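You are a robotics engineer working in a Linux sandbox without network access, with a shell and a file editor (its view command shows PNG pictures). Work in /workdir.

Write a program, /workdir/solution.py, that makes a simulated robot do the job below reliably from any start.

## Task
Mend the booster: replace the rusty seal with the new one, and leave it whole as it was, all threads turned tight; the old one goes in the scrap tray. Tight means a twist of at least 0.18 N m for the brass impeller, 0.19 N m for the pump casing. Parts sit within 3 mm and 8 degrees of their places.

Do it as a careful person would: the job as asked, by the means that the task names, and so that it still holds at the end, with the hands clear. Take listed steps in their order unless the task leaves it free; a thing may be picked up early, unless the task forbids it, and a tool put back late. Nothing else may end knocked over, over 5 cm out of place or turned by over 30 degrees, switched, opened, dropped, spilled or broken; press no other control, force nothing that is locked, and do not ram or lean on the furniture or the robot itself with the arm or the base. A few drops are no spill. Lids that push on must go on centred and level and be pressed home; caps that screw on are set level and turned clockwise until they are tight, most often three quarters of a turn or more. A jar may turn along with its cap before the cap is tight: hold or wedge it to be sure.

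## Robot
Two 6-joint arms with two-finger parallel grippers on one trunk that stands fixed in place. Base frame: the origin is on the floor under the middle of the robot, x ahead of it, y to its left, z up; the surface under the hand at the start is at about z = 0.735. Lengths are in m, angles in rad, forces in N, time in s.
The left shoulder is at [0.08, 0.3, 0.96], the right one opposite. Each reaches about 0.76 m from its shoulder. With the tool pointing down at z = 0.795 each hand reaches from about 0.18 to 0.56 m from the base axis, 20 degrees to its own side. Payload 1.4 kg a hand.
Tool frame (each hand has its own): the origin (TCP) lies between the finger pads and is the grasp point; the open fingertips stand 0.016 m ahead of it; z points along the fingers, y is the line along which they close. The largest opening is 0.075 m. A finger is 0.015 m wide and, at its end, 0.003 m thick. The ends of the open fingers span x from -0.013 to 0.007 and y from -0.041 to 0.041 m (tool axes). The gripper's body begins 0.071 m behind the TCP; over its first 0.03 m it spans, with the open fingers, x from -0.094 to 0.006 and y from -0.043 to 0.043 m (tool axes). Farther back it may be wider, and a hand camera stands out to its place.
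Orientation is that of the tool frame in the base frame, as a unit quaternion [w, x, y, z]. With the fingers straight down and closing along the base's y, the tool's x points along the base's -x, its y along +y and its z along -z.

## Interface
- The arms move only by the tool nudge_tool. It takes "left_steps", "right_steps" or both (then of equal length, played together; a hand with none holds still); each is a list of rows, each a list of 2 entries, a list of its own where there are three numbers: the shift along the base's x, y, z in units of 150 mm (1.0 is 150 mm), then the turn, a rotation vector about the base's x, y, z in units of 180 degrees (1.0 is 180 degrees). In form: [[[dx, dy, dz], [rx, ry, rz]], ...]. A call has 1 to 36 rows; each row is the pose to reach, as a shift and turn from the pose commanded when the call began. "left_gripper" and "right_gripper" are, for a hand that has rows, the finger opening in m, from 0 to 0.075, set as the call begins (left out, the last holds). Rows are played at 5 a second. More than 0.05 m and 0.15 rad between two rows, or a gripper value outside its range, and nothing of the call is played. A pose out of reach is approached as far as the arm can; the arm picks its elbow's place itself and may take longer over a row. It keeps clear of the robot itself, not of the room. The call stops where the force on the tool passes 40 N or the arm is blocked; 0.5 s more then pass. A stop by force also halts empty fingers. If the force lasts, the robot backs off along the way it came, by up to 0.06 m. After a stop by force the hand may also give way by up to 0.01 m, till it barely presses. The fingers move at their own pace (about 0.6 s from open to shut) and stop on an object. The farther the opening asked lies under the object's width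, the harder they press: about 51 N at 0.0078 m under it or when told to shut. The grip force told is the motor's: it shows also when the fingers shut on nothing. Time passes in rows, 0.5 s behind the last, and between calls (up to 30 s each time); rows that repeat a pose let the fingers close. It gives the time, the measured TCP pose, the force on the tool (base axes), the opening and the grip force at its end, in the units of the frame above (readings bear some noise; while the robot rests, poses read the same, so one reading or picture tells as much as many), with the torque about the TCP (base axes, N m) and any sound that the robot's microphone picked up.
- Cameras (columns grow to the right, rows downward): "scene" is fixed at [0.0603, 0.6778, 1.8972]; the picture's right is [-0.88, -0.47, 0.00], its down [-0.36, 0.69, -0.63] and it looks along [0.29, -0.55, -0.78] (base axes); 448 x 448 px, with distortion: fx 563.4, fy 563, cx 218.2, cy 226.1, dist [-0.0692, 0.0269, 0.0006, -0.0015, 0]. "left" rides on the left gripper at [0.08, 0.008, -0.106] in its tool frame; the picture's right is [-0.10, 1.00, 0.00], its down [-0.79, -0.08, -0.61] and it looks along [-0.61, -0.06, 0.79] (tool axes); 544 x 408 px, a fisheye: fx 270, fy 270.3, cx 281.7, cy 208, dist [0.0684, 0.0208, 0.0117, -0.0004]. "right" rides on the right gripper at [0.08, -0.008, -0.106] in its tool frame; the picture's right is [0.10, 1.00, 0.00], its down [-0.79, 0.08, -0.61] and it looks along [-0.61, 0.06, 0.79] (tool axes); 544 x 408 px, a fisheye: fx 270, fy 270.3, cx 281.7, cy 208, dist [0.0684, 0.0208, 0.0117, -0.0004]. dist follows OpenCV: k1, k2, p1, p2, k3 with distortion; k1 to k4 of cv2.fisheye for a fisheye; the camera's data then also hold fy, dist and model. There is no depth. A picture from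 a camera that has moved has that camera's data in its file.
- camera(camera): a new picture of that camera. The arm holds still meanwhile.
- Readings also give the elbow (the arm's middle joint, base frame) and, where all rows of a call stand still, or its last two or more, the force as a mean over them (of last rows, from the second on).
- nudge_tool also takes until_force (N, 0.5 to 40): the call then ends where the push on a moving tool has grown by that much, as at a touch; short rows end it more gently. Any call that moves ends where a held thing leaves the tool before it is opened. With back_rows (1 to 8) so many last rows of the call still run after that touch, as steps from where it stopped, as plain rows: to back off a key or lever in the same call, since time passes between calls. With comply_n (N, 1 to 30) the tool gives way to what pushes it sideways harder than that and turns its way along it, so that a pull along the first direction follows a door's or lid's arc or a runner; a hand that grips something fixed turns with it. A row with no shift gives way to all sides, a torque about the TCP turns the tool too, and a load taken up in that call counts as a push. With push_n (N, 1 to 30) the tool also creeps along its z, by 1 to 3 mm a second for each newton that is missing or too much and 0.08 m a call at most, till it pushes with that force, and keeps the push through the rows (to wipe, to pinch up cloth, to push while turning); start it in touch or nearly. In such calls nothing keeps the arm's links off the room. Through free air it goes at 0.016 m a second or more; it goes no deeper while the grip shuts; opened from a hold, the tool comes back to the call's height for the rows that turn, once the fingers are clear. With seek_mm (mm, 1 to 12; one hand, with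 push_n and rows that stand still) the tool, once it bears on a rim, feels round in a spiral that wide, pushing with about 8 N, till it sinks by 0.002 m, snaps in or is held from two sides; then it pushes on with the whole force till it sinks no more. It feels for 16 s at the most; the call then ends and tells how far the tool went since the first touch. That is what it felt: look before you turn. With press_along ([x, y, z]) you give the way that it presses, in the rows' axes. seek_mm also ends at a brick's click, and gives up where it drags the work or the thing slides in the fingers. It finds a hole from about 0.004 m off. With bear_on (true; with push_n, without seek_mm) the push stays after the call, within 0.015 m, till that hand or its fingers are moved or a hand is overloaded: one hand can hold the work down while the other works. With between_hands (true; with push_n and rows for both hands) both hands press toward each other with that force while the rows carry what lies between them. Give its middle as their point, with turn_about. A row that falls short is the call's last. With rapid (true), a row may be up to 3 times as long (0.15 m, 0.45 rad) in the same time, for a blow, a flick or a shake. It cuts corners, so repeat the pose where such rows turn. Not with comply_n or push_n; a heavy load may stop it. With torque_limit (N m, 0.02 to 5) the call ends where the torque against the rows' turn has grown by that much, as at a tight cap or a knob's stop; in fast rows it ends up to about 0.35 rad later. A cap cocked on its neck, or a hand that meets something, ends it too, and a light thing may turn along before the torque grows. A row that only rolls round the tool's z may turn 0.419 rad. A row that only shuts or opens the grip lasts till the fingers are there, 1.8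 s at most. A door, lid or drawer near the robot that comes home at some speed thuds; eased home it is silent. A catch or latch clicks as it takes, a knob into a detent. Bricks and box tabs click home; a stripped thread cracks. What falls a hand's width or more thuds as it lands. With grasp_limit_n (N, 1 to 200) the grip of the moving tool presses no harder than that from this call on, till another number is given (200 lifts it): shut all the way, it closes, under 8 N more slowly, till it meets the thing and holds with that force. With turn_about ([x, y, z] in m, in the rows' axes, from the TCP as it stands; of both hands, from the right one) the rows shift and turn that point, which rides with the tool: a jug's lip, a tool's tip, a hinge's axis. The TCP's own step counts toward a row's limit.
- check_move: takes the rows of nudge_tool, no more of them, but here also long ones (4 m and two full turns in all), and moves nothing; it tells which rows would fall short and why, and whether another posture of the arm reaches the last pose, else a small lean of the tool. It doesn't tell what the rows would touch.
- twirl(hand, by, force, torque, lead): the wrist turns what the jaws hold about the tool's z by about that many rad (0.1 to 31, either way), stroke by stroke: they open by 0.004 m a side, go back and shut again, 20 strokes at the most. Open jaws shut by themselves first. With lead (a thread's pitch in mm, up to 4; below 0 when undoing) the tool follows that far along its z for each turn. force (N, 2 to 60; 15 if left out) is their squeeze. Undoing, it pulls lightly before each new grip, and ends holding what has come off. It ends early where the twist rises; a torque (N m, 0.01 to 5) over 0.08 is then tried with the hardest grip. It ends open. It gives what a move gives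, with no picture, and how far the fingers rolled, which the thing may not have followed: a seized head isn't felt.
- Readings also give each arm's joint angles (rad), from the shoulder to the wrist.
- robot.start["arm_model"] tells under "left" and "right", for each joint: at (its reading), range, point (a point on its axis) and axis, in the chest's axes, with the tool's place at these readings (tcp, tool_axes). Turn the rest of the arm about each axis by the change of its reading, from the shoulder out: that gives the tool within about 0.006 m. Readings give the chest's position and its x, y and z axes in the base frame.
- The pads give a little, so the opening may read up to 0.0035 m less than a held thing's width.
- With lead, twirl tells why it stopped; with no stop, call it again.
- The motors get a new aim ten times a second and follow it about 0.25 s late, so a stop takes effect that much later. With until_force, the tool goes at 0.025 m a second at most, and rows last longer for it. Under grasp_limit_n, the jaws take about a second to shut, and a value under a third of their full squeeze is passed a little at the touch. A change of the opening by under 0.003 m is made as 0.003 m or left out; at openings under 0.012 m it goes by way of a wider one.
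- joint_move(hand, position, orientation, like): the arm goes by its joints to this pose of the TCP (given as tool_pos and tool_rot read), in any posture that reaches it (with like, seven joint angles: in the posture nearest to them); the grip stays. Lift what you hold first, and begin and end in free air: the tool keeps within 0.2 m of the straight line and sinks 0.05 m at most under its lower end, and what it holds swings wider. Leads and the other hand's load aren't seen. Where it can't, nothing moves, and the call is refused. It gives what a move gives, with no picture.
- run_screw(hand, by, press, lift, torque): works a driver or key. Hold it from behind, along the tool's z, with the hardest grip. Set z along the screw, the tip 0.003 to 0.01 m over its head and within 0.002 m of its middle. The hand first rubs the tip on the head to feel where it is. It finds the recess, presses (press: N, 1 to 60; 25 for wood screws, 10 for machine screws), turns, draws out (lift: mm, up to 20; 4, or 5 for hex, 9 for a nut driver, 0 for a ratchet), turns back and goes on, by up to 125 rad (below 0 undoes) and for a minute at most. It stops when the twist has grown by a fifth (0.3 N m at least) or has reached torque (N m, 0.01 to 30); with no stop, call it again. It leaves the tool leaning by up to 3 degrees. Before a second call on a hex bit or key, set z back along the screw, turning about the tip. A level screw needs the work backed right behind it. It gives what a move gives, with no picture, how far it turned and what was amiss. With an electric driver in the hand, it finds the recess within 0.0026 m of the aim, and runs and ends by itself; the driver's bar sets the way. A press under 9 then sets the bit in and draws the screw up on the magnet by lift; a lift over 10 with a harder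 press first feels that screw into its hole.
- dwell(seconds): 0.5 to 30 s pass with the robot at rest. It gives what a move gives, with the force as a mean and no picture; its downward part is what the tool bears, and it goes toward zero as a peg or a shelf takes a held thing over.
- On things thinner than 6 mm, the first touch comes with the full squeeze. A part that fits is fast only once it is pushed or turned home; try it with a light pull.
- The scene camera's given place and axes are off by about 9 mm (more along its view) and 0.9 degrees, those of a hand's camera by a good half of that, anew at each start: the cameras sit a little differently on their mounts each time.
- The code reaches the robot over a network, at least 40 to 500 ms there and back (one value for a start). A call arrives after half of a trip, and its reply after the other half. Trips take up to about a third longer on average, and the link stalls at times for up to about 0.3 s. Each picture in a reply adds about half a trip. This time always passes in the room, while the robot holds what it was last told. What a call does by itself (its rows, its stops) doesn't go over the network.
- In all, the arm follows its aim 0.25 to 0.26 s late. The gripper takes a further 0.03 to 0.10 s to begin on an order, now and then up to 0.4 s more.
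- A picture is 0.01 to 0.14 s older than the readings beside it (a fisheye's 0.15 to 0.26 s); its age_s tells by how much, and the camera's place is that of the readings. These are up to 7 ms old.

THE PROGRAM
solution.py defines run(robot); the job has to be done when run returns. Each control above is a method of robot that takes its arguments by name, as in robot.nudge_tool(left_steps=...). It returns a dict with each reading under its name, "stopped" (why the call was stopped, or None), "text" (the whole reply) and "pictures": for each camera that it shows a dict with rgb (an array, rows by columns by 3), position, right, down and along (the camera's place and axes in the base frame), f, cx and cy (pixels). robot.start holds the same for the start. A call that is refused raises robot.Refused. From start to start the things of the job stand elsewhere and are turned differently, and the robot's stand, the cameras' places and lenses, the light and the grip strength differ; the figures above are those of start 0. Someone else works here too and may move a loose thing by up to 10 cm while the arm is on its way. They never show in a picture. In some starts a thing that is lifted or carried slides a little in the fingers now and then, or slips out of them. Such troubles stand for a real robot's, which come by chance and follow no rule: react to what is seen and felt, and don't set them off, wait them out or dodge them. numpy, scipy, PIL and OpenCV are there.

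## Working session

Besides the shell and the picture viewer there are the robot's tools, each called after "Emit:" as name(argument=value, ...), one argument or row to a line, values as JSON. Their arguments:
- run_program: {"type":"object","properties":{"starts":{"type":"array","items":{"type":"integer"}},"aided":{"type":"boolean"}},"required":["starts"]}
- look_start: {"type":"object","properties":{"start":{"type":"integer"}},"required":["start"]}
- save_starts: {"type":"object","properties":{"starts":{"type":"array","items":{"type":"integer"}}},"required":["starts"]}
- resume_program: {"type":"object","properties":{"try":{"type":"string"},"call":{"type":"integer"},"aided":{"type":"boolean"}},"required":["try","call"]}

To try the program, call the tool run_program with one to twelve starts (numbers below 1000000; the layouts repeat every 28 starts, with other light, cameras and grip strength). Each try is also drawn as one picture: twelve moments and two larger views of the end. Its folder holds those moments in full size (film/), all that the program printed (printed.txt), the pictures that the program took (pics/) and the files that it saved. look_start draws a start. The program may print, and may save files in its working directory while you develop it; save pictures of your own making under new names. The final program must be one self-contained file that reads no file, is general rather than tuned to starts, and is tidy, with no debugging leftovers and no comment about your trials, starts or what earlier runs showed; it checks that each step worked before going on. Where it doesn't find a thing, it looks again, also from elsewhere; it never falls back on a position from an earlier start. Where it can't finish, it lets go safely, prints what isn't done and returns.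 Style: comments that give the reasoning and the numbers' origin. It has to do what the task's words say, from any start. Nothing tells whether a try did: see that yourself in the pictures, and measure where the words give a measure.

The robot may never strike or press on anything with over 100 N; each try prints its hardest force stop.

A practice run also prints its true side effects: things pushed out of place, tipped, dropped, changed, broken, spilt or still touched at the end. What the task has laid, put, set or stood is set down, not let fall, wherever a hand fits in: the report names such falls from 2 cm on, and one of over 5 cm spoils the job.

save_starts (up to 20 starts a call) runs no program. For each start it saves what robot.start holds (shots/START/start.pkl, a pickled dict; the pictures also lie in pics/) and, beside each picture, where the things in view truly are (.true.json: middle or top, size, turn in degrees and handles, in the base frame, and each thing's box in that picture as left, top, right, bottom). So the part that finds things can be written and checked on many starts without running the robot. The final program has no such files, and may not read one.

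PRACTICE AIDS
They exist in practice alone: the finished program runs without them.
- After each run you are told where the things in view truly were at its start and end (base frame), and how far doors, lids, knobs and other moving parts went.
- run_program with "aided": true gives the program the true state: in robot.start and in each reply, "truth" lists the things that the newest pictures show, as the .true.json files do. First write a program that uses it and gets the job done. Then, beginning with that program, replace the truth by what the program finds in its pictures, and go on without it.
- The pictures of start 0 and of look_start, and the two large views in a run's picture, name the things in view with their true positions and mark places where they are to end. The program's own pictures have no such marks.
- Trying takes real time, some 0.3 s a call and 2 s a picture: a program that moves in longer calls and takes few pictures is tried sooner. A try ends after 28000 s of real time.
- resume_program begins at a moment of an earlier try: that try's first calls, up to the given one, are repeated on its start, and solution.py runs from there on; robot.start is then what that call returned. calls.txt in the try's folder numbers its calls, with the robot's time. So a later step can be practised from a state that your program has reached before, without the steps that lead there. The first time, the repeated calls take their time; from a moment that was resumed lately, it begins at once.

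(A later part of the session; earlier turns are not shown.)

```bash
cd /workdir/dev; cat p5_job.py
```

```text
# ---------------------------------------------------------------- the job

STUD = (-0.07, 0.172, 0.006, 0.753)
TILTS = np.radians([27, 22, 32, 36, 16])
# Where to try next, in millimetres ahead of and beside the hand, when a part catches on its way down. The
# pictures tell the distance from the camera least well.
TAPS = [(0, 0), (0, 0), (1, 0), (-1, 0), (0, 0.9), (0, -0.9), (2, 0), (-2, 0), (1.2, 1.2), (-1.2, -1.2), (1.2, -1.2),
        (-1.2, 1.2), (0, 0), (0, 2), (0, -2), (3, 0), (-3, 0)]
# The job asks for 0.19 N m. The reading holds up to 0.15 of friction; the loose pump turns along at 1.4.
TIGHT = 0.5


def hand_spheres(opening):
    """Balls (x, y, z, radius) in the tool's frame that cover the fingers, the gripper's body and the camera."""
    finger = np.array([[-0.002, 0.002, 0.010, 0.007], [0, 0.003, -0.014, 0.008], [-0.022, 0.002, -0.012, 0.007],
                       [0, 0.008, -0.044, 0.011], [-0.038, 0.004, -0.044, 0.011]]) + [0, opening / 2, 0, 0]
    half = np.vstack([finger, [[x, 0.04, -0.082, 0.02] for x in (-0.08, -0.045, -0.01)]])
    return np.vstack([half, half * [1, -1, 1, 1], [[0.08, 0, -0.106, 0.03], [0.04, 0, -0.11, 0.025]]])


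def clearance(tool, opening, cylinders):
    """The gap between the hand and things that stand on the board, given as (x, y, radius, top)."""
    spheres, cylinders = hand_spheres(opening), np.array(cylinders)
    centres = apply(tool, spheres[:, :3])[:, None]
    aside = np.linalg.norm(centres[..., :2] - cylinders[:, :2], axis=-1) - cylinders[:, 2]
    above = centres[..., 2] - cylinders[:, 3]
    return (np.hypot(np.maximum(aside, 0), np.maximum(above, 0)) - spheres[:, 3:]).min()


def lean(frame):
    return np.arccos(min(frame[2, 2], 1))


class Job:
    def __init__(self, robot):
        self.robot = robot
        self.arms = self.left, self.right = Arm(robot, "left"), Arm(robot, "right")
        self.parts = self.casing, self.diffuser, self.impeller, self.rusty, self.new = make_parts()
        self.new.on_pump = False
        self.pump, self.tray = np.eye(4), None
        self.active = self.worker = self.tilt = self.window = None

    # ------------------------------------------------------------ what stands where

    def stack(self):
        return [(part.radius, part.seat, part.seat + part.height + part.turns * part.lead)
                for part in self.parts if part.on_pump]

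    def top(self):
        return max([SHAFT_Z] + [top for _, _, top in self.stack()])

    def on_axis(self, z):
        return apply(self.pump, z * UP)

    def obstacles(self, but=None):
        """All that stands on the board, as (x, y, radius, top)."""
        pump = [(0, 0, 0.046, COLLAR_Z), (0.06, 0, 0.016, 0.842)] + [(0, 0, r, top) for r, _, top in self.stack()]
        pump += [(0, 0, 0.007, SHAFT_Z)] + [(x, y, 0.039, 0.758) for x in (-0.03, 0.03) for y in (-0.034, 0.034)]
        things = [STUD] + [(*apply(self.pump, [x, y, 0])[:2], *size) for x, y, *size in pump]
        if self.tray is not None:
            things.append((*self.tray[:2], 0.07, 0.771))
        return things + [(*part.frame[:2, 3], part.radius, BOARD_Z + part.height) for part in self.parts
                         if part is not but and part.frame is not None and not part.on_pump]

    def travel_height(self, arm):
        """The height of the pads at which the hand and its load pass over the pump."""
        hang = apply(arm.tool, PADS)[2] - apply(arm.load, arm.part.hull())[:, 2].min() if arm.part else 0
        return self.top() + max(hang + 0.012, 0.035)

    # ------------------------------------------------------------ looking

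    def get_bearings(self, arm):
        """Find the bench from scratch, from a place where the hand is over everything."""
        mounts = [fit_mount(Picture(self.robot.start["pictures"][arm.name]), arm.side)]
        for x, y, tilt in ((0.31, 0.2, 0.2), (0.36, 0.1, 0.3), (0.26, 0.26, 0.1)):
            view = grasp_pose([x, y * arm.side, 0.99], -0.35 * arm.side, tilt)
            arm.go(raised(arm.aim, view[2, 3] - arm.aim[2, 3]), view)
            picture = Picture(self.robot.camera(camera=arm.name)["pictures"][arm.name])
            mounts.append(fit_mount(picture, arm.side))
            arm.mount = inv(max(mounts, key=lambda fit: fit.merit).frame)
            hide_gripper(picture, arm.mount, arm.width)
            arm.wood = picture.wood_tone()
            picture.tones -= arm.wood
            camera = arm.tool @ arm.mount
            places = np.array([0.42, 0, 0]) + grid([0.24, 0.28, 0], 0.005)
            scores = colour_scores(picture, inv(camera) @ shifted(np.eye(4), places), MOTOR_PROBES)
            place = places[scores >= 0.95 * scores.max()].mean(0) if scores.max() > 0.4 else None
            if place is None:
                continue
            camera = pose(-place) @ camera
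            guesses = bench_guesses(picture, camera, unit(apply(inv(camera), MOTOR_Z * UP)), self.stack())
            fit = max((Fit(picture, inv(guess), partial(bench_edges, board=np.eye(4), stack=self.stack()),
                           [0.015] * 3 + [0.03] * 3, [14, 10, 7, 5, 3, 2, 2], guess[:3, 3]) for guess in guesses),
                      key=lambda fit: fit.merit)
            if fit.share(BOARD) > 0.6 and fit.share(PLATE) > 0.6:
                picture.frame = fit.frame
                arm.learn(inv(fit.frame) @ inv(arm.mount), fit.doubt)
                return picture
        raise Trouble(f"the {arm.name} hand's camera doesn't find the pump")

    def look(self, arm, strained=False):
        """Take a picture, and learn from it where the hand, its load and the pump truly are."""
        picture = arm.picture()
        if arm.part:
            self.see_load(arm, picture)
        board = inv(self.pump)
        camera = board @ arm.tool @ arm.mount
        model = partial(bench_edges, board=board, stack=self.stack())
        # The pump stands loose on the board; from close by, its place there is measured along with the camera's.
        over = np.linalg.norm((board @ arm.tool)[:2, 3]) < 0.05
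        spread = np.r_[[0.002] * 3, [0.01] * 3, [0.001, 0.001, 0.008] * int(over)]
        fit = Fit(picture, inv(camera), model, spread, [7, 5, 3, 2, 2], camera[:3, 3])
        if fit.share() < 0.75:
            wider = Fit(picture, inv(camera), model, 3 * spread, [16, 12, 8, 5, 3, 2, 2], camera[:3, 3])
            fit = wider if wider.share() > fit.share() + 0.1 else fit
        if over and fit.share(PLATE, SCREWS, FLANGE) < 0.4:
            raise Trouble("the pump isn't where it was")
        if over and (np.linalg.norm(fit.x[6:8]) > 0.0015 or abs(fit.x[8]) > 0.01):
            self.pump = self.pump @ inv(flat_pose(*fit.x[6:]))
        picture.frame = fit.frame @ inv(self.pump)
        if fit.share() > 0.45:
            arm.learn(inv(picture.frame) @ inv(arm.mount), None if strained else fit.doubt[:6])
        picture.frame = inv(arm.tool @ arm.mount)
        self.fit = fit  # DEV
        return picture

    def see_load(self, arm, picture):
        """Measure how the part lies in the hand: it can slide between the pads, and swing about them."""
        part = arm.part
        spread = [0.003, 0.0007, 0.003, 0.015, 0.05, 0.02]
        before = inv(arm.mount) @ arm.hold
        before[:3, 3] /= part.depth
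        fit = part.fit(picture, before, spread)
        if not fit.sound or fit.quality < part.quality - 0.12:
            swings, slides = np.arange(-6, 7) * 0.12, grid([0.015, 0, 0.018], 0.0015)
            frames = np.concatenate([before @ shifted(about(UP * part.grip_height, [0, swing, 0]), slides)
                                     for swing in swings])
            other = part.find(picture, frames, spread, 0.3 * np.repeat(np.abs(swings), len(slides)))
            if other and (not fit.sound or other.share() > fit.share() + 0.08):
                fit = other
        if fit.sound:
            part.quality = fit.quality
            arm.hold = arm.mount @ pose(fit.frame[:3, 3] * part.depth, fit.frame[:3, :3])
        self.load_fit = fit  # DEV
        picture.hide(apply(inv(arm.mount) @ arm.hold, part.hull()), 3)

    def hide_pump(self, picture):
        ring = heading(np.arange(12) * np.pi / 6)
        for radius, bottom, top in [(0.046, 0.753, COLLAR_Z), *self.stack()]:
            picture.hide(apply(picture.frame @ self.pump, np.vstack([radius * ring + z * UP for z in (bottom, top)])), 2)

    def see_standing(self, picture, part, anywhere=True):
        """Look for a part on the board: where it last was, then all over. Tells whether it was seen."""
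        self.hide_pump(picture)
        spread = [0.003, 0.003, 0.0015, 0.006, 0.006, 0.01]

        def around(place):
            frames = shifted(flat_pose(*place[:2], 0 if part.frame is None else yaw_of(part.frame), BOARD_Z),
                             grid([0.009, 0.009, 0], 0.001))
            return part.find(picture, picture.frame @ frames, spread)

        fit = None if part.frame is None else around(part.frame[:3, 3])
        if anywhere and (fit is None or fit.share() < 0.5):
            places = BOARD_Z * UP + grid([*BOARD_HALF, 0], part.radius / 5)
            scores = colour_scores(picture, picture.frame @ shifted(np.eye(4), places), part.probes)
            fits = [fit] + [around(places[k]) for k in best_apart(scores, places, 0.02, 4) if scores[k] > 0.3]
            fit = max(filter(None, fits), key=lambda fit: fit.quality, default=None)
        if fit:
            seen = inv(picture.frame) @ fit.frame
            part.frame = flat_pose(*seen[:2, 3], 0, seen[2, 3])
            if part is self.casing:
                part.frame = self.see_hexagon(picture, part.frame)
        self.part_fit = fit  # DEV
        return fit is not None

    def see_hexagon(self, picture, frame):
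        """The casing's pose turned so that two flats of its hexagon face along y."""
        fit = max((self.casing.fit(picture, picture.frame @ frame @ flat_pose(0, 0, yaw), [0.001] * 3 + [0.005, 0.005, 0.1])
                   for yaw in np.arange(8) * np.pi / 24), key=lambda fit: fit.share(DETAIL))
        return flat_pose(*frame[:2, 3], yaw_of(inv(picture.frame) @ fit.frame), frame[2, 3])

    def see_on_pump(self, picture, part):
        """The part's pose if it is on the pump's axis, at its seat or above."""
        frames = picture.frame @ self.pump @ shifted(pose((part.seat + 0.015) * UP), grid([0.001, 0.001, 0.017], 0.001))
        fit = part.find(picture, frames, [0.0004, 0.0004, 0.003, 0.02, 0.02, 0.01])
        self.part_fit = fit  # DEV
        return fit and inv(picture.frame) @ fit.frame

    def see_tray(self, picture):
        places = BOARD_Z * UP + grid([*BOARD_HALF, 0], 0.004)
        scores = colour_scores(picture, picture.frame @ shifted(np.eye(4), places), TRAY_PROBES)
        if scores.max() > 0.75:
            self.tray = places[scores > scores.max() - 0.06].mean(0)
        return scores.max() > 0.75

    def search(self, name, see, near=None, arms=None):
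        """Look from more and more places until `see(picture)` succeeds."""
        arms = arms or self.arms
        views = [(arm, x, y * arm.side) for x, y in ((-0.07, 0.2), (-0.14, 0.1), (0.0, 0.3), (-0.02, 0.0))
                 for arm in arms]
        if near is not None:
            views.sort(key=lambda view: view[0].side * near[1] < 0)
        for arm, x, y in views:
            point = np.array([x, y, max(0.96, self.travel_height(arm))])
            for tilt in (0.1, 0.25, 0.4, 0.55):
                view = grasp_pose(point, arm.radial(point), tilt)
                if arm.reaches(view):
                    self.travel(arm, view)
                    if see(self.look(arm)):
                        return
                    break
        raise Trouble(f"the {name} is nowhere to be seen")

    # ------------------------------------------------------------ planning and moving

    def park(self, arm):
        point = np.array([0.34, 0.36 * arm.side, 0.98]) + arm.shift
        self.active = arm
        self.travel(arm, grasp_pose(point, 0, 0.2))
        self.active = None

    def travel(self, arm, target, grip=None):
        """Up, across over everything, and down to a pose of the tool; one arm works at a time."""
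        if self.active not in (arm, None):
            self.park(self.active)
        self.active = arm
        start, high = arm.aim, self.travel_height(arm)
        if np.linalg.norm((target - start)[:2, 3]) < 0.02:
            return arm.go(target, grip=grip)
        # Friction and the load keep a rising hand up to 6 mm under its aim.
        rise = high + 0.005 - apply(start, PADS)[2]
        if rise > 0.003:
            arm.go(raised(start, rise), step=0.015)
        arm.go(raised(target, max(high + 0.005 - apply(target, PADS)[2], 0)), target, grip=grip)

    def turning_room(self, arm, tilt):
        """The headings between which the hand can turn about the pump's axis, up to 66 degrees each way."""
        radial, ends = arm.radial(self.on_axis(0)), []
        if not arm.reaches(*(grasp_pose(self.on_axis(z), radial, tilt) for z in (0.865, 0.975))):
            return radial, radial
        for way in (-1, 1):
            swing = 1.15
            while swing > 0 and not arm.reaches(*(grasp_pose(self.on_axis(z), radial + way * swing, tilt)
                                                  for z in (0.865, 0.93))):
                swing -= 0.05
            ends.append(radial + way * swing)
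        return tuple(ends)

    def choose_worker(self):
        """The arm nearer to the pump does the turning, at the tilt that gives it the longest strokes."""
        self.worker = min(self.arms, key=lambda arm: np.linalg.norm((arm.kinematics.points[0] + arm.shift)[:2]
                                                                    - self.pump[:2, 3]) + 0.02 * arm.side)
        rooms = {tilt: self.turning_room(self.worker, tilt) for tilt in TILTS}
        self.tilt = max(rooms, key=lambda tilt: round(np.ptp(rooms[tilt]), 1))
        self.window = rooms[self.tilt]
        if np.ptp(self.window) < 1.15:
            raise Trouble("the pump is out of reach")

    def serves_pump(self, arm, part, tilt):
        """Whether the arm can bring a part to the pump, or take it from there, with its hand at this tilt."""
        yaw = arm.radial(self.on_axis(0))
        heights = part.seat + part.grip_height, max([*part.ledges, SHAFT_Z]) + part.grip_height + 0.03
        return arm.reaches(*(grasp_pose(self.on_axis(z), yaw, tilt) for z in heights))

    def headings(self, arm, part, point, tilt, things, flats=None):
        """Headings for the hand at a part on the board, with their worth: room counts up to 25 mm."""
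        radial = arm.radial(point)
        yaws = radial + (np.arange(-7, 8) * 0.2 if flats is None
                         else wrap(flats - radial, np.pi / 3) + np.arange(-1, 2) * np.pi / 3)
        return [(min(clearance(grasp_pose(point, yaw, tilt), part.opening, things), 0.025) - 0.008 * abs(yaw - radial),
                 yaw) for yaw in yaws]

    def can_stoop(self, arm, part, point, yaw, tilt):
< truncated lines 274-308 >
...ed first, can still be got at once this stands on the board."""
        seal = self.new
        if seal is part or seal.on_pump or seal.frame is None:
            return True
        point = seal.frame[:3, 3] + seal.grip_height * UP
        arm = self.left if point[1] > 0 else self.right
        return clearance(grasp_pose(point, arm.radial(point), TILTS[0]), seal.opening, [cylinder]) > wanted

    # ------------------------------------------------------------ handling parts

    def grip(self, arm, part, place):
        """Shut the fingers on a part whose underside is at `place`."""
        if not arm.shut(part):
            return False
        arm.part, part.quality = part, np.inf
        arm.hold = inv(arm.tool) @ flat_pose(*place[:2], yaw_of(arm.tool), place[2])
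        return True

    def pick(self, part):
        """Take a part up from the board. It is looked at last from just above, as it may be moved meanwhile."""
        for _ in range(8):
            if part.frame is None:
                self.search(part.name, lambda picture: self.see_standing(picture, part))
            arm, yaw, tilt = self.plan_pick(part)
            planned = part.frame[:3, 3]
            high = self.travel_height(arm) - BOARD_Z - part.pick_height
            for height in (max(high, 0.06), part.height - part.pick_height + 0.025):
                self.travel(arm, grasp_pose(part.frame[:3, 3] + (part.pick_height + height) * UP, yaw, tilt), part.opening)
                if not self.see_standing(self.look(arm), part):
                    part.frame = None
                if part.frame is None or np.linalg.norm(part.frame[:3, 3] - planned) > 0.012:
                    break
                if part is self.casing:
                    yaw += wrap(yaw_of(part.frame) - yaw, np.pi / 3)
            else:
                place = part.frame[:3, 3]
                target = grasp_pose(place + part.pick_height * UP, yaw, tilt)
                arm.settle(raised(target, height), 0.0015)
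                if arm.lower(target, 0.007) or arm.tool[2, 3] - target[2, 3] < 0.003:
                    if self.grip(arm, part, place):
                        part.frame = None
                        return arm
                    arm.let_go(part.opening)
                arm.go(raised(target, height + 0.01), step=0.01)
        raise Trouble(f"the {part.name} can't be gripped")

    def put_down(self, arm, place, yaw):
        """Stand the held part on a level surface at `place`, let go and rise."""
        part, target = arm.part, flat_pose(*place[:2], yaw, place[2])
        self.travel(arm, raised(target, 0.03) @ inv(arm.hold))
        self.look(arm)
        # A part that is gripped low hangs above the fingertips, which touch first.
        tips = apply(target @ inv(arm.hold), PADS)[2] - TIPS
        arm.lower(raised(target, max(place[2] - tips, 0) - 0.002), 0.005)
        if arm.load[2, 3] - place[2] > 0.012:
            raise Trouble(f"something is in the way under the {part.name}")
        part.frame = flat_pose(*arm.load[:2, 3], yaw_of(arm.load), place[2])
        self.release(arm)

    def release(self, arm):
        part = arm.part
        arm.let_go(part.opening)
        arm.go(raised(arm.tool, part.height - part.grip_height + 0.035), step=0.01)

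    def set_aside(self, arm):
        upright = inv(arm.hold)
        point, yaw = self.plan_spot(arm, np.arccos(-upright[2, 2]))
        self.put_down(arm, np.array([*point[:2], BOARD_Z]), yaw)

    def scrap(self, arm):
        """Stand the held seal in the tray, which is looked at last from right above."""
        for _ in range(5):
            planned = self.tray
            yaws = arm.radial(planned) + np.array([0, 0.3, -0.3, 0.6, -0.6])
            target = next((pose_ for pose_ in (flat_pose(*planned[:2], yaw, 0.751) for yaw in yaws)
                           if arm.reaches(pose_ @ inv(arm.hold), raised(pose_, 0.13) @ inv(arm.hold))), None)
            if target is None:
                raise Trouble("the tray is out of reach")
            self.travel(arm, raised(target, 0.13) @ inv(arm.hold))
            if not self.see_tray(self.look(arm)):
                self.search("tray", self.see_tray, arms=[arm])
            elif np.linalg.norm(self.tray - planned) < 0.012:
                return self.put_down(arm, np.array([*self.tray[:2], 0.751]), yaw_of(target))
        raise Trouble("the tray doesn't stay in its place")

    # ------------------------------------------------------------ at the pump

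    def hover(self, arm, part, yaw, tilt):
        """Look at the pump from just above the part that is on top."""
        self.travel(arm, grasp_pose(self.on_axis(self.top() + 0.03), yaw, tilt), part.opening)
        return self.look(arm)

    def grip_on_pump(self, arm, part, z, yaw, tilt):
        """With the open hand about the part or just above it, grip it; its underside is at height z."""
        for _ in range(3):
            target = grasp_pose(self.on_axis(z + part.grip_height), yaw, tilt)
            if arm.tool[2, 3] - target[2, 3] > 0.008:
                arm.settle(raised(target, arm.tool[2, 3] - target[2, 3]), 0.0015)
                arm.lower(target, 0.008)
            arm.settle(target, 0.0013)
            if self.grip(arm, part, self.on_axis(z)):
                return
            arm.let_go(part.opening)
            arm.go(raised(target, 0.03), step=0.01)
            picture = self.look(arm)
            if part is self.casing:
                yaw += wrap(yaw_of(self.see_hexagon(picture, pose(self.on_axis(z)))) - yaw, np.pi / 3)
        raise Trouble(f"the {part.name} can't be gripped on the pump")

    def swing(self, arm, angle, lead, step=0.1, **options):
        """Turn the hand about the pump's axis, rising by `lead` a turn; gives the angle made and any stop."""
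        start, before = arm.aim, yaw_of(arm.tool)
        count = int(abs(angle) / step) + 1
        stop = arm.play([about(self.on_axis(0), UP * share, UP * lead * share / (2 * np.pi)) @ start
                         for share in np.arange(1, count + 1) * angle / count], **options)
        return wrap(yaw_of(arm.tool) - before), stop

    def regrip(self, arm, part, z, toward):
        """Open, swing back toward one end of the window, and grip again; the casing by two flats."""
        yaw, tilt = yaw_of(arm.tool), self.tilt
        arm.relax()
        arm.let_go(part.opening)
        back = toward - yaw
        if part is self.casing:
            back = np.fix(back / (np.pi / 3) + 0.04 * np.sign(back)) * np.pi / 3
        arm.go(*(grasp_pose(self.on_axis(z + part.grip_height + 0.003), yaw + back * share, tilt)
                 for share in np.linspace(0, 1, int(abs(back) / 0.1) + 2)))
        self.look(arm)
        self.grip_on_pump(arm, part, z, yaw + back, tilt)

    def comes_free(self, arm):
        """Pull with a few newtons; a part that stays on its thread is let down again."""
        start = arm.tool
        arm.go(raised(start, 0.012), step=0.003)
        if arm.tool[2, 3] - start[2, 3] > 0.003:
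            return True
        arm.go(start, step=0.006)
        return False

    def unscrew(self, part):
        arm, (first, last) = self.worker, self.window
        # Views from across the window teach the joints' offsets, on which the strokes' roundness depends.
        for yaw in (last, (first + last) / 2, first) if part is self.casing else (first,):
            picture = self.hover(arm, part, yaw, self.tilt)
        seen = self.see_on_pump(picture, part)
        if seen is None:
            raise Trouble(f"the {part.name} isn't on the pump")
        if part is self.casing:
            yaw += (yaw_of(self.see_hexagon(picture, seen)) - yaw) % (np.pi / 3)
            self.hover(arm, part, yaw, self.tilt)
        self.grip_on_pump(arm, part, part.seat, yaw, self.tilt)
        turned = 0.0
        while turned < (part.turns + 2) * 2 * np.pi:
            made, stop = self.swing(arm, last - yaw_of(arm.tool), part.lead)
            if stop:
                raise Trouble(f"the {part.name} won't turn: {stop}")
            turned += made
            if turned > part.turns * 2 * np.pi - 1.0 and self.comes_free(arm):
                return arm
            self.regrip(arm, part, part.seat + part.lead * turned / (2 * np.pi), first)
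        raise Trouble(f"the {part.name} doesn't come off its thread")

    def pull_off(self, part):
        """Grip a part that only sits on the pump."""
        arm = self.right if part is self.rusty else self.worker
        tilt = next((tilt for tilt in (self.tilt, *TILTS) if self.serves_pump(arm, part, tilt)), None)
        if tilt is None:
            raise Trouble(f"the {part.name} is out of reach")
        yaw = arm.radial(self.on_axis(0))
        self.hover(arm, part, yaw, tilt)
        if self.see_on_pump(self.hover(arm, part, yaw, tilt), part) is None:
            raise Trouble(f"the {part.name} isn't on the pump")
        self.grip_on_pump(arm, part, part.seat, yaw, tilt)
        return arm

    def lift_out(self, arm):
        """Draw the held part up along the axis, turning the hand back to where the arm reaches highest."""
        part = arm.part
        part.on_pump = False
        start, back = arm.load, arm.radial(self.on_axis(0)) - yaw_of(arm.load)
        rise = self.top() + 0.015 - start[2, 3]
        arm.go(*(flat_pose(*self.on_axis(0)[:2], yaw_of(start) + back * max(2 * share - 1, 0), start[2, 3] + rise * share)
                 @ inv(arm.hold) for share in np.linspace(0.1, 1, 10)), step=0.004)
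        self.look(arm)
        if arm.load[2, 3] < self.top() - 0.002:
            raise Trouble(f"the {part.name} hasn't come off")

    def insert(self, arm):
        """Lower the held part along the pump's axis until it rests on its seat or on the start of its thread."""
        part, yaw = arm.part, arm.radial(self.on_axis(0))
        rest = part.seat + part.turns * part.lead

        def centred(z, tap=(0, 0)):
            return flat_pose(*self.on_axis(0)[:2], yaw, z) @ flat_pose(*np.multiply(tap, 0.001))

        self.travel(arm, centred(max(self.top(), part.ledges[0]) + 0.013) @ inv(arm.hold))
        self.look(arm)
        arm.settle(centred(max(self.top(), part.ledges[0]) + 0.011), 0.0007)
        for ledge in part.ledges:
            for tap in TAPS:
                arm.lower(centred(ledge + 0.006, tap), 0.003)
                self.look(arm)
                if arm.lower(centred(ledge - 0.004, tap), 0.002, 0.0006):
                    break
                self.look(arm, strained=True)
                if arm.load[2, 3] < ledge - 0.0025:
                    break
                self.learn_depth(arm, ledge)
                arm.go(centred(ledge + 0.014, tap) @ inv(arm.hold), step=0.005)
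            else:
                raise Trouble(f"the {part.name} doesn't go on")
        arm.lower(centred(rest - 0.004), 0.003, guided=True)
        self.look(arm, strained=True)
        return arm.load[2, 3] - rest

    def learn_depth(self, arm, ledge):
        """A part that bears on a ledge is at a known height, which tells its distance from the camera."""
        eye = (arm.tool @ arm.mount)[:3, 3]
        ratio = (ledge - eye[2]) / (arm.load[2, 3] - eye[2])
        if abs(arm.load[2, 3] - ledge) < 0.002 and lean(arm.load) < 0.06:
            arm.part.depth *= ratio
            arm.hold[:3, 3] = arm.mount[:3, 3] + ratio * (arm.hold - arm.mount)[:3, 3]

    def tighten(self, arm):
        """Turn on by single degrees until the twist is enough; False if the part just turns along."""
        start = yaw_of(arm.tool)
        for _ in range(30):
            lag = wrap(yaw_of(arm.tool) - yaw_of(arm.aim))
            if arm.twist > TIGHT and lag > 0.05:
                return True
            if yaw_of(arm.tool) < self.window[0] - 0.04 or (start - yaw_of(arm.tool) > 0.1 and lag < 0.03):
                break
            self.swing(arm, -0.022, 0, 0.011)
        return False

    def screw_on(self, arm):
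        part, (last, first) = arm.part, self.window
        full, turned = part.turns * 2 * np.pi, 0.0
        for stroke in range(6 * part.turns + 8):
            while (left := yaw_of(arm.tool) - last) > 0.06:
                # A stop comes a third of a second late, so the last 50 degrees are turned slowly.
                free = full - 0.9 - turned
                angle, step = (min(left, free), 0.07) if free > 0.1 else (min(left, 0.6), 0.02)
                made, stop = self.swing(arm, -angle, part.lead, step, torque_limit=0.3)
                turned -= made
                if stop or wrap(yaw_of(arm.tool) - yaw_of(arm.aim)) > 0.05:
                    before = yaw_of(arm.tool)
                    if self.tighten(arm):
                        arm.relax()
                        return
                    turned += before - yaw_of(arm.tool)
            if not part.on_pump:
                if self.comes_free(arm):
                    arm.lower(raised(arm.load, -0.015), 0.003, guided=True)
                    self.swing(arm, first - yaw_of(arm.tool), 0)
                    turned = 0.0
                    continue
                part.on_pump = True
            self.regrip(arm, part, part.seat + part.lead * max(full - turned, 0) / (2 * np.pi), first)
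        raise Trouble(f"the {part.name} doesn't get tight")

    # ------------------------------------------------------------ the steps

    def take_off(self, part):
        arm = self.unscrew(part) if part.turns else self.pull_off(part)
        self.lift_out(arm)
        if part is self.rusty:
            self.scrap(arm)
        else:
            self.set_aside(arm)

    def put_on(self, part):
        arm = self.pick(part)
        if self.insert(arm) > 0.004:
            raise Trouble(f"the {part.name} doesn't go home")
        if part.turns:
            self.screw_on(arm)
        part.on_pump = True
        self.release(arm)
        seen = self.see_on_pump(self.look(arm), part)
        if seen is None or abs(seen[2, 3] - part.seat) > 0.0025:
            print(f"The {part.name} doesn't look seated.")

    def survey(self):
        for arm in self.arms:
            picture = self.get_bearings(arm)
            if arm is self.left:
                self.see_standing(picture, self.new)
            else:
                self.see_tray(picture)
            self.park(arm)
        if self.new.frame is None:
            self.search("new seal", lambda picture: self.see_standing(picture, self.new))
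        if self.tray is None:
            self.search("tray", self.see_tray)
        self.choose_worker()

    def mend(self):
        self.survey()
        for part in (self.casing, self.diffuser, self.impeller, self.rusty):
            self.take_off(part)
        for part in (self.new, self.impeller, self.diffuser, self.casing):
            self.put_on(part)
        self.park(self.active)


def run(robot):
    job = Job(robot)
    try:
        job.mend()
    except Trouble as trouble:
        print("Not done:", trouble)
```

```bash
cd /workdir/dev; cat dbg.py env.py util.py replay.py; ls /workdir /workdir/runs
```

```text
import pickle, traceback, time as _time
np.set_printoptions(suppress=True,linewidth=250,precision=4)
_LOG=[]; _REP=[]; _T={}; _S=dict(calls=0,t=0,pics=0,depth=0)
_NAMES={'casing':'pump casing','diffuser':'white diffuser','impeller':'brass impeller','rusty seal':'rusty seal','new seal':'new seal'}
def mm(v): return '['+' '.join(f'{x*1000:.1f}' for x in np.ravel(v))+']'
def dg(v): return '['+' '.join(f'{np.degrees(x):.1f}' for x in np.ravel(v))+']'
def log(*a): _LOG.append(f"{_S['calls']:4d} {_S['t']:6.1f} "+'  '*_S['depth']+' '.join(str(x) for x in a))
class _Proxy:
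    def __init__(s,r): s.r=r; s.start=r.start; s.note(s.keep(r.start))
    def note(s,rep):
        _S['t']=rep.get('t',_S['t'])
        for t in rep.get('truth',[]) or []:
            if 'centre' in t: _T[t['name']]=t
        for k,v in rep.items():
            if 'sound' in k or 'hear' in k or 'microphone' in k: log('SOUND',k,v)
        if rep.get('stopped'): log('STOP',rep['stopped'][:110])
        for k in rep:
            if 'out of reach' in k: log('REACH',k,rep[k])
        return rep
    def keep(s,rep):
        r=dict(rep); r['pictures']={c:{k:v for k,v in p.items() if k!='rgb'} for c,p in (rep.get('pictures') or {}).items()}; _REP.append(r); return rep
    def nudge_tool(s,**k): _S['calls']+=1; return s.note(s.keep(s.r.nudge_tool(**k)))
    def camera(s,**k): _S['calls']+=1; _S['pics']+=1; return s.note(s.keep(s.r.camera(**k)))
def _truth(part,frame):
    t=_T.get(_NAMES[part.name]); b=_T.get('seal repair kit board')
    if not t or not b or frame is None: return ''
    c=np.array(t['centre'])-np.r_[b['centre'][:2],0]
    return f"err {mm(apply(frame,UP*part.height/2)-c)} ttilt {t['tilt']} tyaw {t['yaw']}"
def _wrap(cls,name,after=None,before=None):
    f=getattr(cls,name)
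    def g(self,*a,**k):
        pre=before(self,*a,**k) if before else None
        _S['depth']+=1
        try: r=f(self,*a,**k)
        finally: _S['depth']-=1
        if after: after(self,r,pre,*a,**k)
        return r
    setattr(cls,name,g)
def _look(j,r,pre,arm,strained=False):
    f=j.fit; s=gap(arm.tool,pre)
    log('look',arm.name[0],mm(apply(arm.tool,PADS)),f'y{np.degrees(yaw_of(arm.tool)):.0f} sh {f.share():.2f}/{f.count()} sur',mm(s[:3]),dg(s[3:]),'pump',mm(j.pump[:2,3]),dg(yaw_of(j.pump)),
        *(['| LOAD',mm(arm.load[:3,3]),dg(arm.load[:2,2]),f'sh {j.load_fit.share():.2f} c {j.load_fit.colour:.2f} hold',mm(arm.hold[:3,3]),_truth(arm.part,arm.load)] if arm.part else []))
_wrap(Job,'look',_look,lambda j,arm,strained=False:arm.tool)
def _pf(j): return '' if j.part_fit is None else f'sh {j.part_fit.share():.2f} c {j.part_fit.colour:.2f}'
_wrap(Job,'see_standing',lambda j,r,pre,p,part,**k:log('standing',part.name,r,_pf(j),*( [mm(part.frame[:3,3]),dg(yaw_of(part.frame)),_truth(part,part.frame)] if r else [])))
_wrap(Job,'see_on_pump',lambda j,r,pre,p,part:log('on_pump',part.name,_pf(j),*([mm(r[:3,3]),dg(r[:2,2]),_truth(part,r)] if r is not None else ['NONE'])))
_wrap(Job,'see_tray',lambda j,r,pre,p:log('tray',r,j.tray,_T.get('scrap tray',{}).get('centre')))
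_wrap(Job,'get_bearings',lambda j,r,pre,arm:log('bearings',arm.name,'shift',mm(arm.shift),'off',dg(arm.offsets),'wood',arm.wood,_T.get('seal repair kit board',{}).get('centre')))
_wrap(Job,'choose_worker',lambda j,r,pre:log('worker',j.worker.name,dg(j.tilt),dg(j.window)))
_wrap(Job,'plan_pick',lambda j,r,pre,part:log('plan_pick',r[0].name,dg(r[1:])))
_wrap(Job,'plan_spot',lambda j,r,pre,*a:log('spot',mm(r[0]),dg(r[1])))
_wrap(Job,'grip',lambda j,r,pre,arm,part,place:log('grip',r,f'w {arm.width}','pads-place',mm(apply(arm.tool,PADS)-place)))
_wrap(Job,'swing',lambda j,r,pre,arm,*a,**k:log('swing',dg(a[0]),'made',dg(r[0]),'lag',dg(wrap(yaw_of(arm.tool)-yaw_of(arm.aim))),'T',arm.twist,'F',arm.reply[arm.name+'_force'],'w',arm.width,_truth(arm.part,arm.load) if arm.part else ''))
_wrap(Job,'comes_free',lambda j,r,pre,arm:log('free',r,mm(arm.tool[2,3]-pre)),lambda j,arm:arm.tool[2,3])
_wrap(Job,'tighten',lambda j,r,pre,arm:log('TIGHT',r,arm.twist))
_wrap(Job,'learn_depth',lambda j,r,pre,arm,l:log('BLOCKED at',l,'depth',round(arm.part.depth,4),mm(arm.load[:3,3])))
_wrap(Arm,'settle',lambda a,r,pre,t,tol:log('settle',_S['calls']-pre,mm(gap(t,a.load)[:3]),dg(gap(t,a.load)[3:])) if _S['calls']>pre else None,lambda *a:_S['calls'])
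def _step(a,r,pre,*x,**k):
    if 'path' in _S: _S['path'].append(a.load[:3,3]-_S['goal'][:3,3])
_wrap(Arm,'play',_step)
def _lb(a,t,*x,**k): _S['path']=[]; _S['goal']=t
_wrap(Arm,'lower',lambda a,r,pre,t,*x,**k:log('lower',r,f'to {t[2,3]*1000:.1f} lag',mm(a.tool[2,3]-a.aim[2,3]),' '.join(mm(p) for p in _S.pop('path')[-9:])),_lb)
def _save(j,name):
    def b(job,*a):
        log('=====',name,*[getattr(x,'name','') for x in a])
    return b
for _n in ('take_off','put_on','pick','insert','screw_on','put_down','lift_out','search'): _wrap(Job,_n,None,(lambda n:lambda j,*a,**k:log('==',n,*[x if isinstance(x,str) else getattr(x,'name','') for x in a]))(_n))
_run=run
def run(robot):
    t0=_time.process_time()
    try: _run(_Proxy(robot))
    except Exception: s=traceback.format_exc(); log(s); print(s[-900:])
    finally:
        log('END'); pickle.dump(_REP,open('replies.pkl','wb')); open('log.txt','w').write('\n'.join(_LOG)+'\n'); print('calls',_S['calls'],'pics',_S['pics'],'t',_S['t'],'cpu',round(_time.process_time()-t0))
import sys,time,re,os; sys.path.insert(0,'/workdir/dev')
from util import *
for _f in sorted(glob.glob('/workdir/dev/p[1-5]_*.py'))+['/workdir/dev/ba.py']: exec(compile(open(_f).read(),_f,'exec'))
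def rectify(p,frame,origin,ex,ey,xr,yr,S=8,gamma=0.55,grid=True):
    """view of a plane; xr, yr in mm; y upward"""
    xs=np.arange(xr[0],xr[1],1/S); ys=np.arange(yr[1],yr[0],-1/S); X,Y=np.meshgrid(xs,ys)
    P=np.asarray(origin)+X[...,None]*1e-3*ex+Y[...,None]*1e-3*ey
    m=p.project(apply(frame,P)).astype(np.float32)
    im=cv2.remap(np.ascontiguousarray(p.data['rgb'][...,::-1]),m,None,cv2.INTER_CUBIC)
    im=(255*(im/255.)**gamma).astype(np.uint8)
    if grid:
        for x in range(-(-xr[0]//5)*5,xr[1],5):
            for y in range(-(-yr[0]//5)*5,yr[1],5): cv2.circle(im,(int((x-xr[0])*S),int((yr[1]-y)*S)),1,(0,255,0) if x%10==0 and y%10==0 else (255,255,0),-1)
        for x in range(-(-xr[0]//10)*10,xr[1],10): cv2.putText(im,str(x),(int((x-xr[0])*S)-8,12),0,.4,(0,0,255))
        for y in range(-(-yr[0]//10)*10,yr[1],10): cv2.putText(im,str(y),(0,int((yr[1]-y)*S)+4),0,.4,(0,0,255))
    return im
def side_view(p,frame,xr,yr,c=(0,0,0),**k):
    eye=inv(frame)[:3,3]; d=unit((np.asarray(c)-eye)*[1,1,0]); return rectify(p,frame,np.asarray(c,float),np.cross(d,UP),UP,xr,yr,**k)
def top_view(p,frame,z,r,c=(0,0),**k): return rectify(p,frame,np.array([c[0],c[1],z]),np.array([1.,0,0]),np.array([0,1.,0]),(-r,r),(-r,r),**k)
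def zoom(p,f,height,radius,label='',size=400):
    c=p.project(apply(f.frame,[0,0,height/2])).astype(int); r=int((radius*1.4+.004)*270/np.linalg.norm(apply(f.frame,[0,0,height/2])))
    S=max(2,int(round(size/2/r))); x0,y0=max(c[0]-r,0),max(c[1]-r,0)
    im=cv2.resize(draw(p,[f],S,(x0,y0,x0+2*r,y0+2*r)),(size,size)); cv2.putText(im,label,(5,15),0,.5,(0,255,255)); return im
import json,pickle,glob,sys,cv2,numpy as np
np.set_printoptions(suppress=True,linewidth=200,precision=4)
def start(i): return pickle.load(open(f'/workdir/shots/{i}/start.pkl','rb'))
def loadpic(f):
    c=json.load(open(f[:-4]+'.json')); c['rgb']=cv2.imread(f)[...,::-1].copy(); return c
def truth0(i):
    T={}
    for c in ['scene','left','right']:
        for t in json.load(open(f'/workdir/shots/{i}/pics/000_{c}.true.json'))['things']:
            if 'centre' in t: T[t['name']]=t
    return T
def draw(pic,fits,S=2,crop=None,gamma=0.7):
    im=(255*(pic.data['rgb'][...,::-1]/255.)**gamma).astype(np.uint8)
    im=cv2.resize(im,None,fx=S,fy=S,interpolation=cv2.INTER_CUBIC)
    for f in fits:
        if not hasattr(f,'debug'): continue
        _,px,n,off,left,good,g=f.debug
        for p,nn,o,l,gd in zip(px,n,off,left,good):
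            q=((p+nn*(o-l)+.5)*S-.5)*16
            cv2.circle(im,(int(q[0]),int(q[1])),16,(0,255,0) if gd>.5 else (0,0,255),-1,cv2.LINE_AA,4)
    if crop: im=im[crop[1]*S:crop[3]*S,crop[0]*S:crop[2]*S]
    return im
def sheet(ims,cols,f='/tmp/a.png'):
    h=max(i.shape[0] for i in ims); w=max(i.shape[1] for i in ims); rows=-(-len(ims)//cols)
    o=np.zeros((rows*h,cols*w,3),np.uint8)
    for k,i in enumerate(ims): o[(k//cols)*h:(k//cols)*h+i.shape[0],(k%cols)*w:(k%cols)*w+i.shape[1]]=i
    cv2.imwrite(f,o)

# exec after env.py: replay(folder, upto) runs the job on recorded replies and returns the Job at call `upto`
class Done(BaseException): pass
class Replay:
    def __init__(s,folder,upto=None):
        s.reps=pickle.load(open(folder+'/replies.pkl','rb')); s.k=0; s.upto=upto
        files=sorted(glob.glob(folder+'/pics/*.png'),key=lambda f:int(os.path.basename(f).split('_')[0])); files=[f for f in files if not os.path.basename(f).startswith('000_')]
        s.files={}
        for k,r in enumerate(s.reps[1:],1):
            if r['pictures']: s.files[k]=files.pop(0)
        s.start=s.reps[0]
        for c,p in s.start['pictures'].items():
            if os.path.exists(f'{folder}/pics/000_{c}.png'): p['rgb']=cv2.imread(f'{folder}/pics/000_{c}.png')[...,::-1].copy()
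    def get(s,k):
        r=dict(s.reps[k])
        if r['pictures']: r['pictures']={c:dict(p,rgb=cv2.imread(s.files[k])[...,::-1].copy()) for c,p in r['pictures'].items()}
        return r
    def next(s,pic):
        if s.k==s.upto or s.k+1>=len(s.reps): raise Done
        s.k+=1; r=s.get(s.k)
        if bool(r['pictures'])!=pic: print('replay diverges at',s.k); raise Done
        return r
    def nudge_tool(s,**k): return s.next(False)
    def camera(s,**k): return s.next(True)
def replay(folder,upto=None):
    r=Replay(folder,upto); j=Job(r)
    try: j.mend()
    except Done: pass
    except (Trouble,Slipped) as e: print('ended',repr(e),r.k)
    r.upto=None
    return j,r
/workdir:
dev
pics
runs
shots
solution.py
start0

/workdir/runs:
003_start0
004_start0
005_start0
006_start0
007_start0
008_start0
009_start0
010_start0
011_start0
012_start0
013_start0
014_start0
015_start0
016_start0
017_start0
018_start0
018_start13
018_start22
018_start35
019_start0
019_start1
020_start1
020_start2
020_start3
020_start4
020_start5
020_start6
021_start1
021_start2
021_start3
021_start4
022_start0
023_start1
023_start2
023_start3
023_start4
023_start5
023_start6
```

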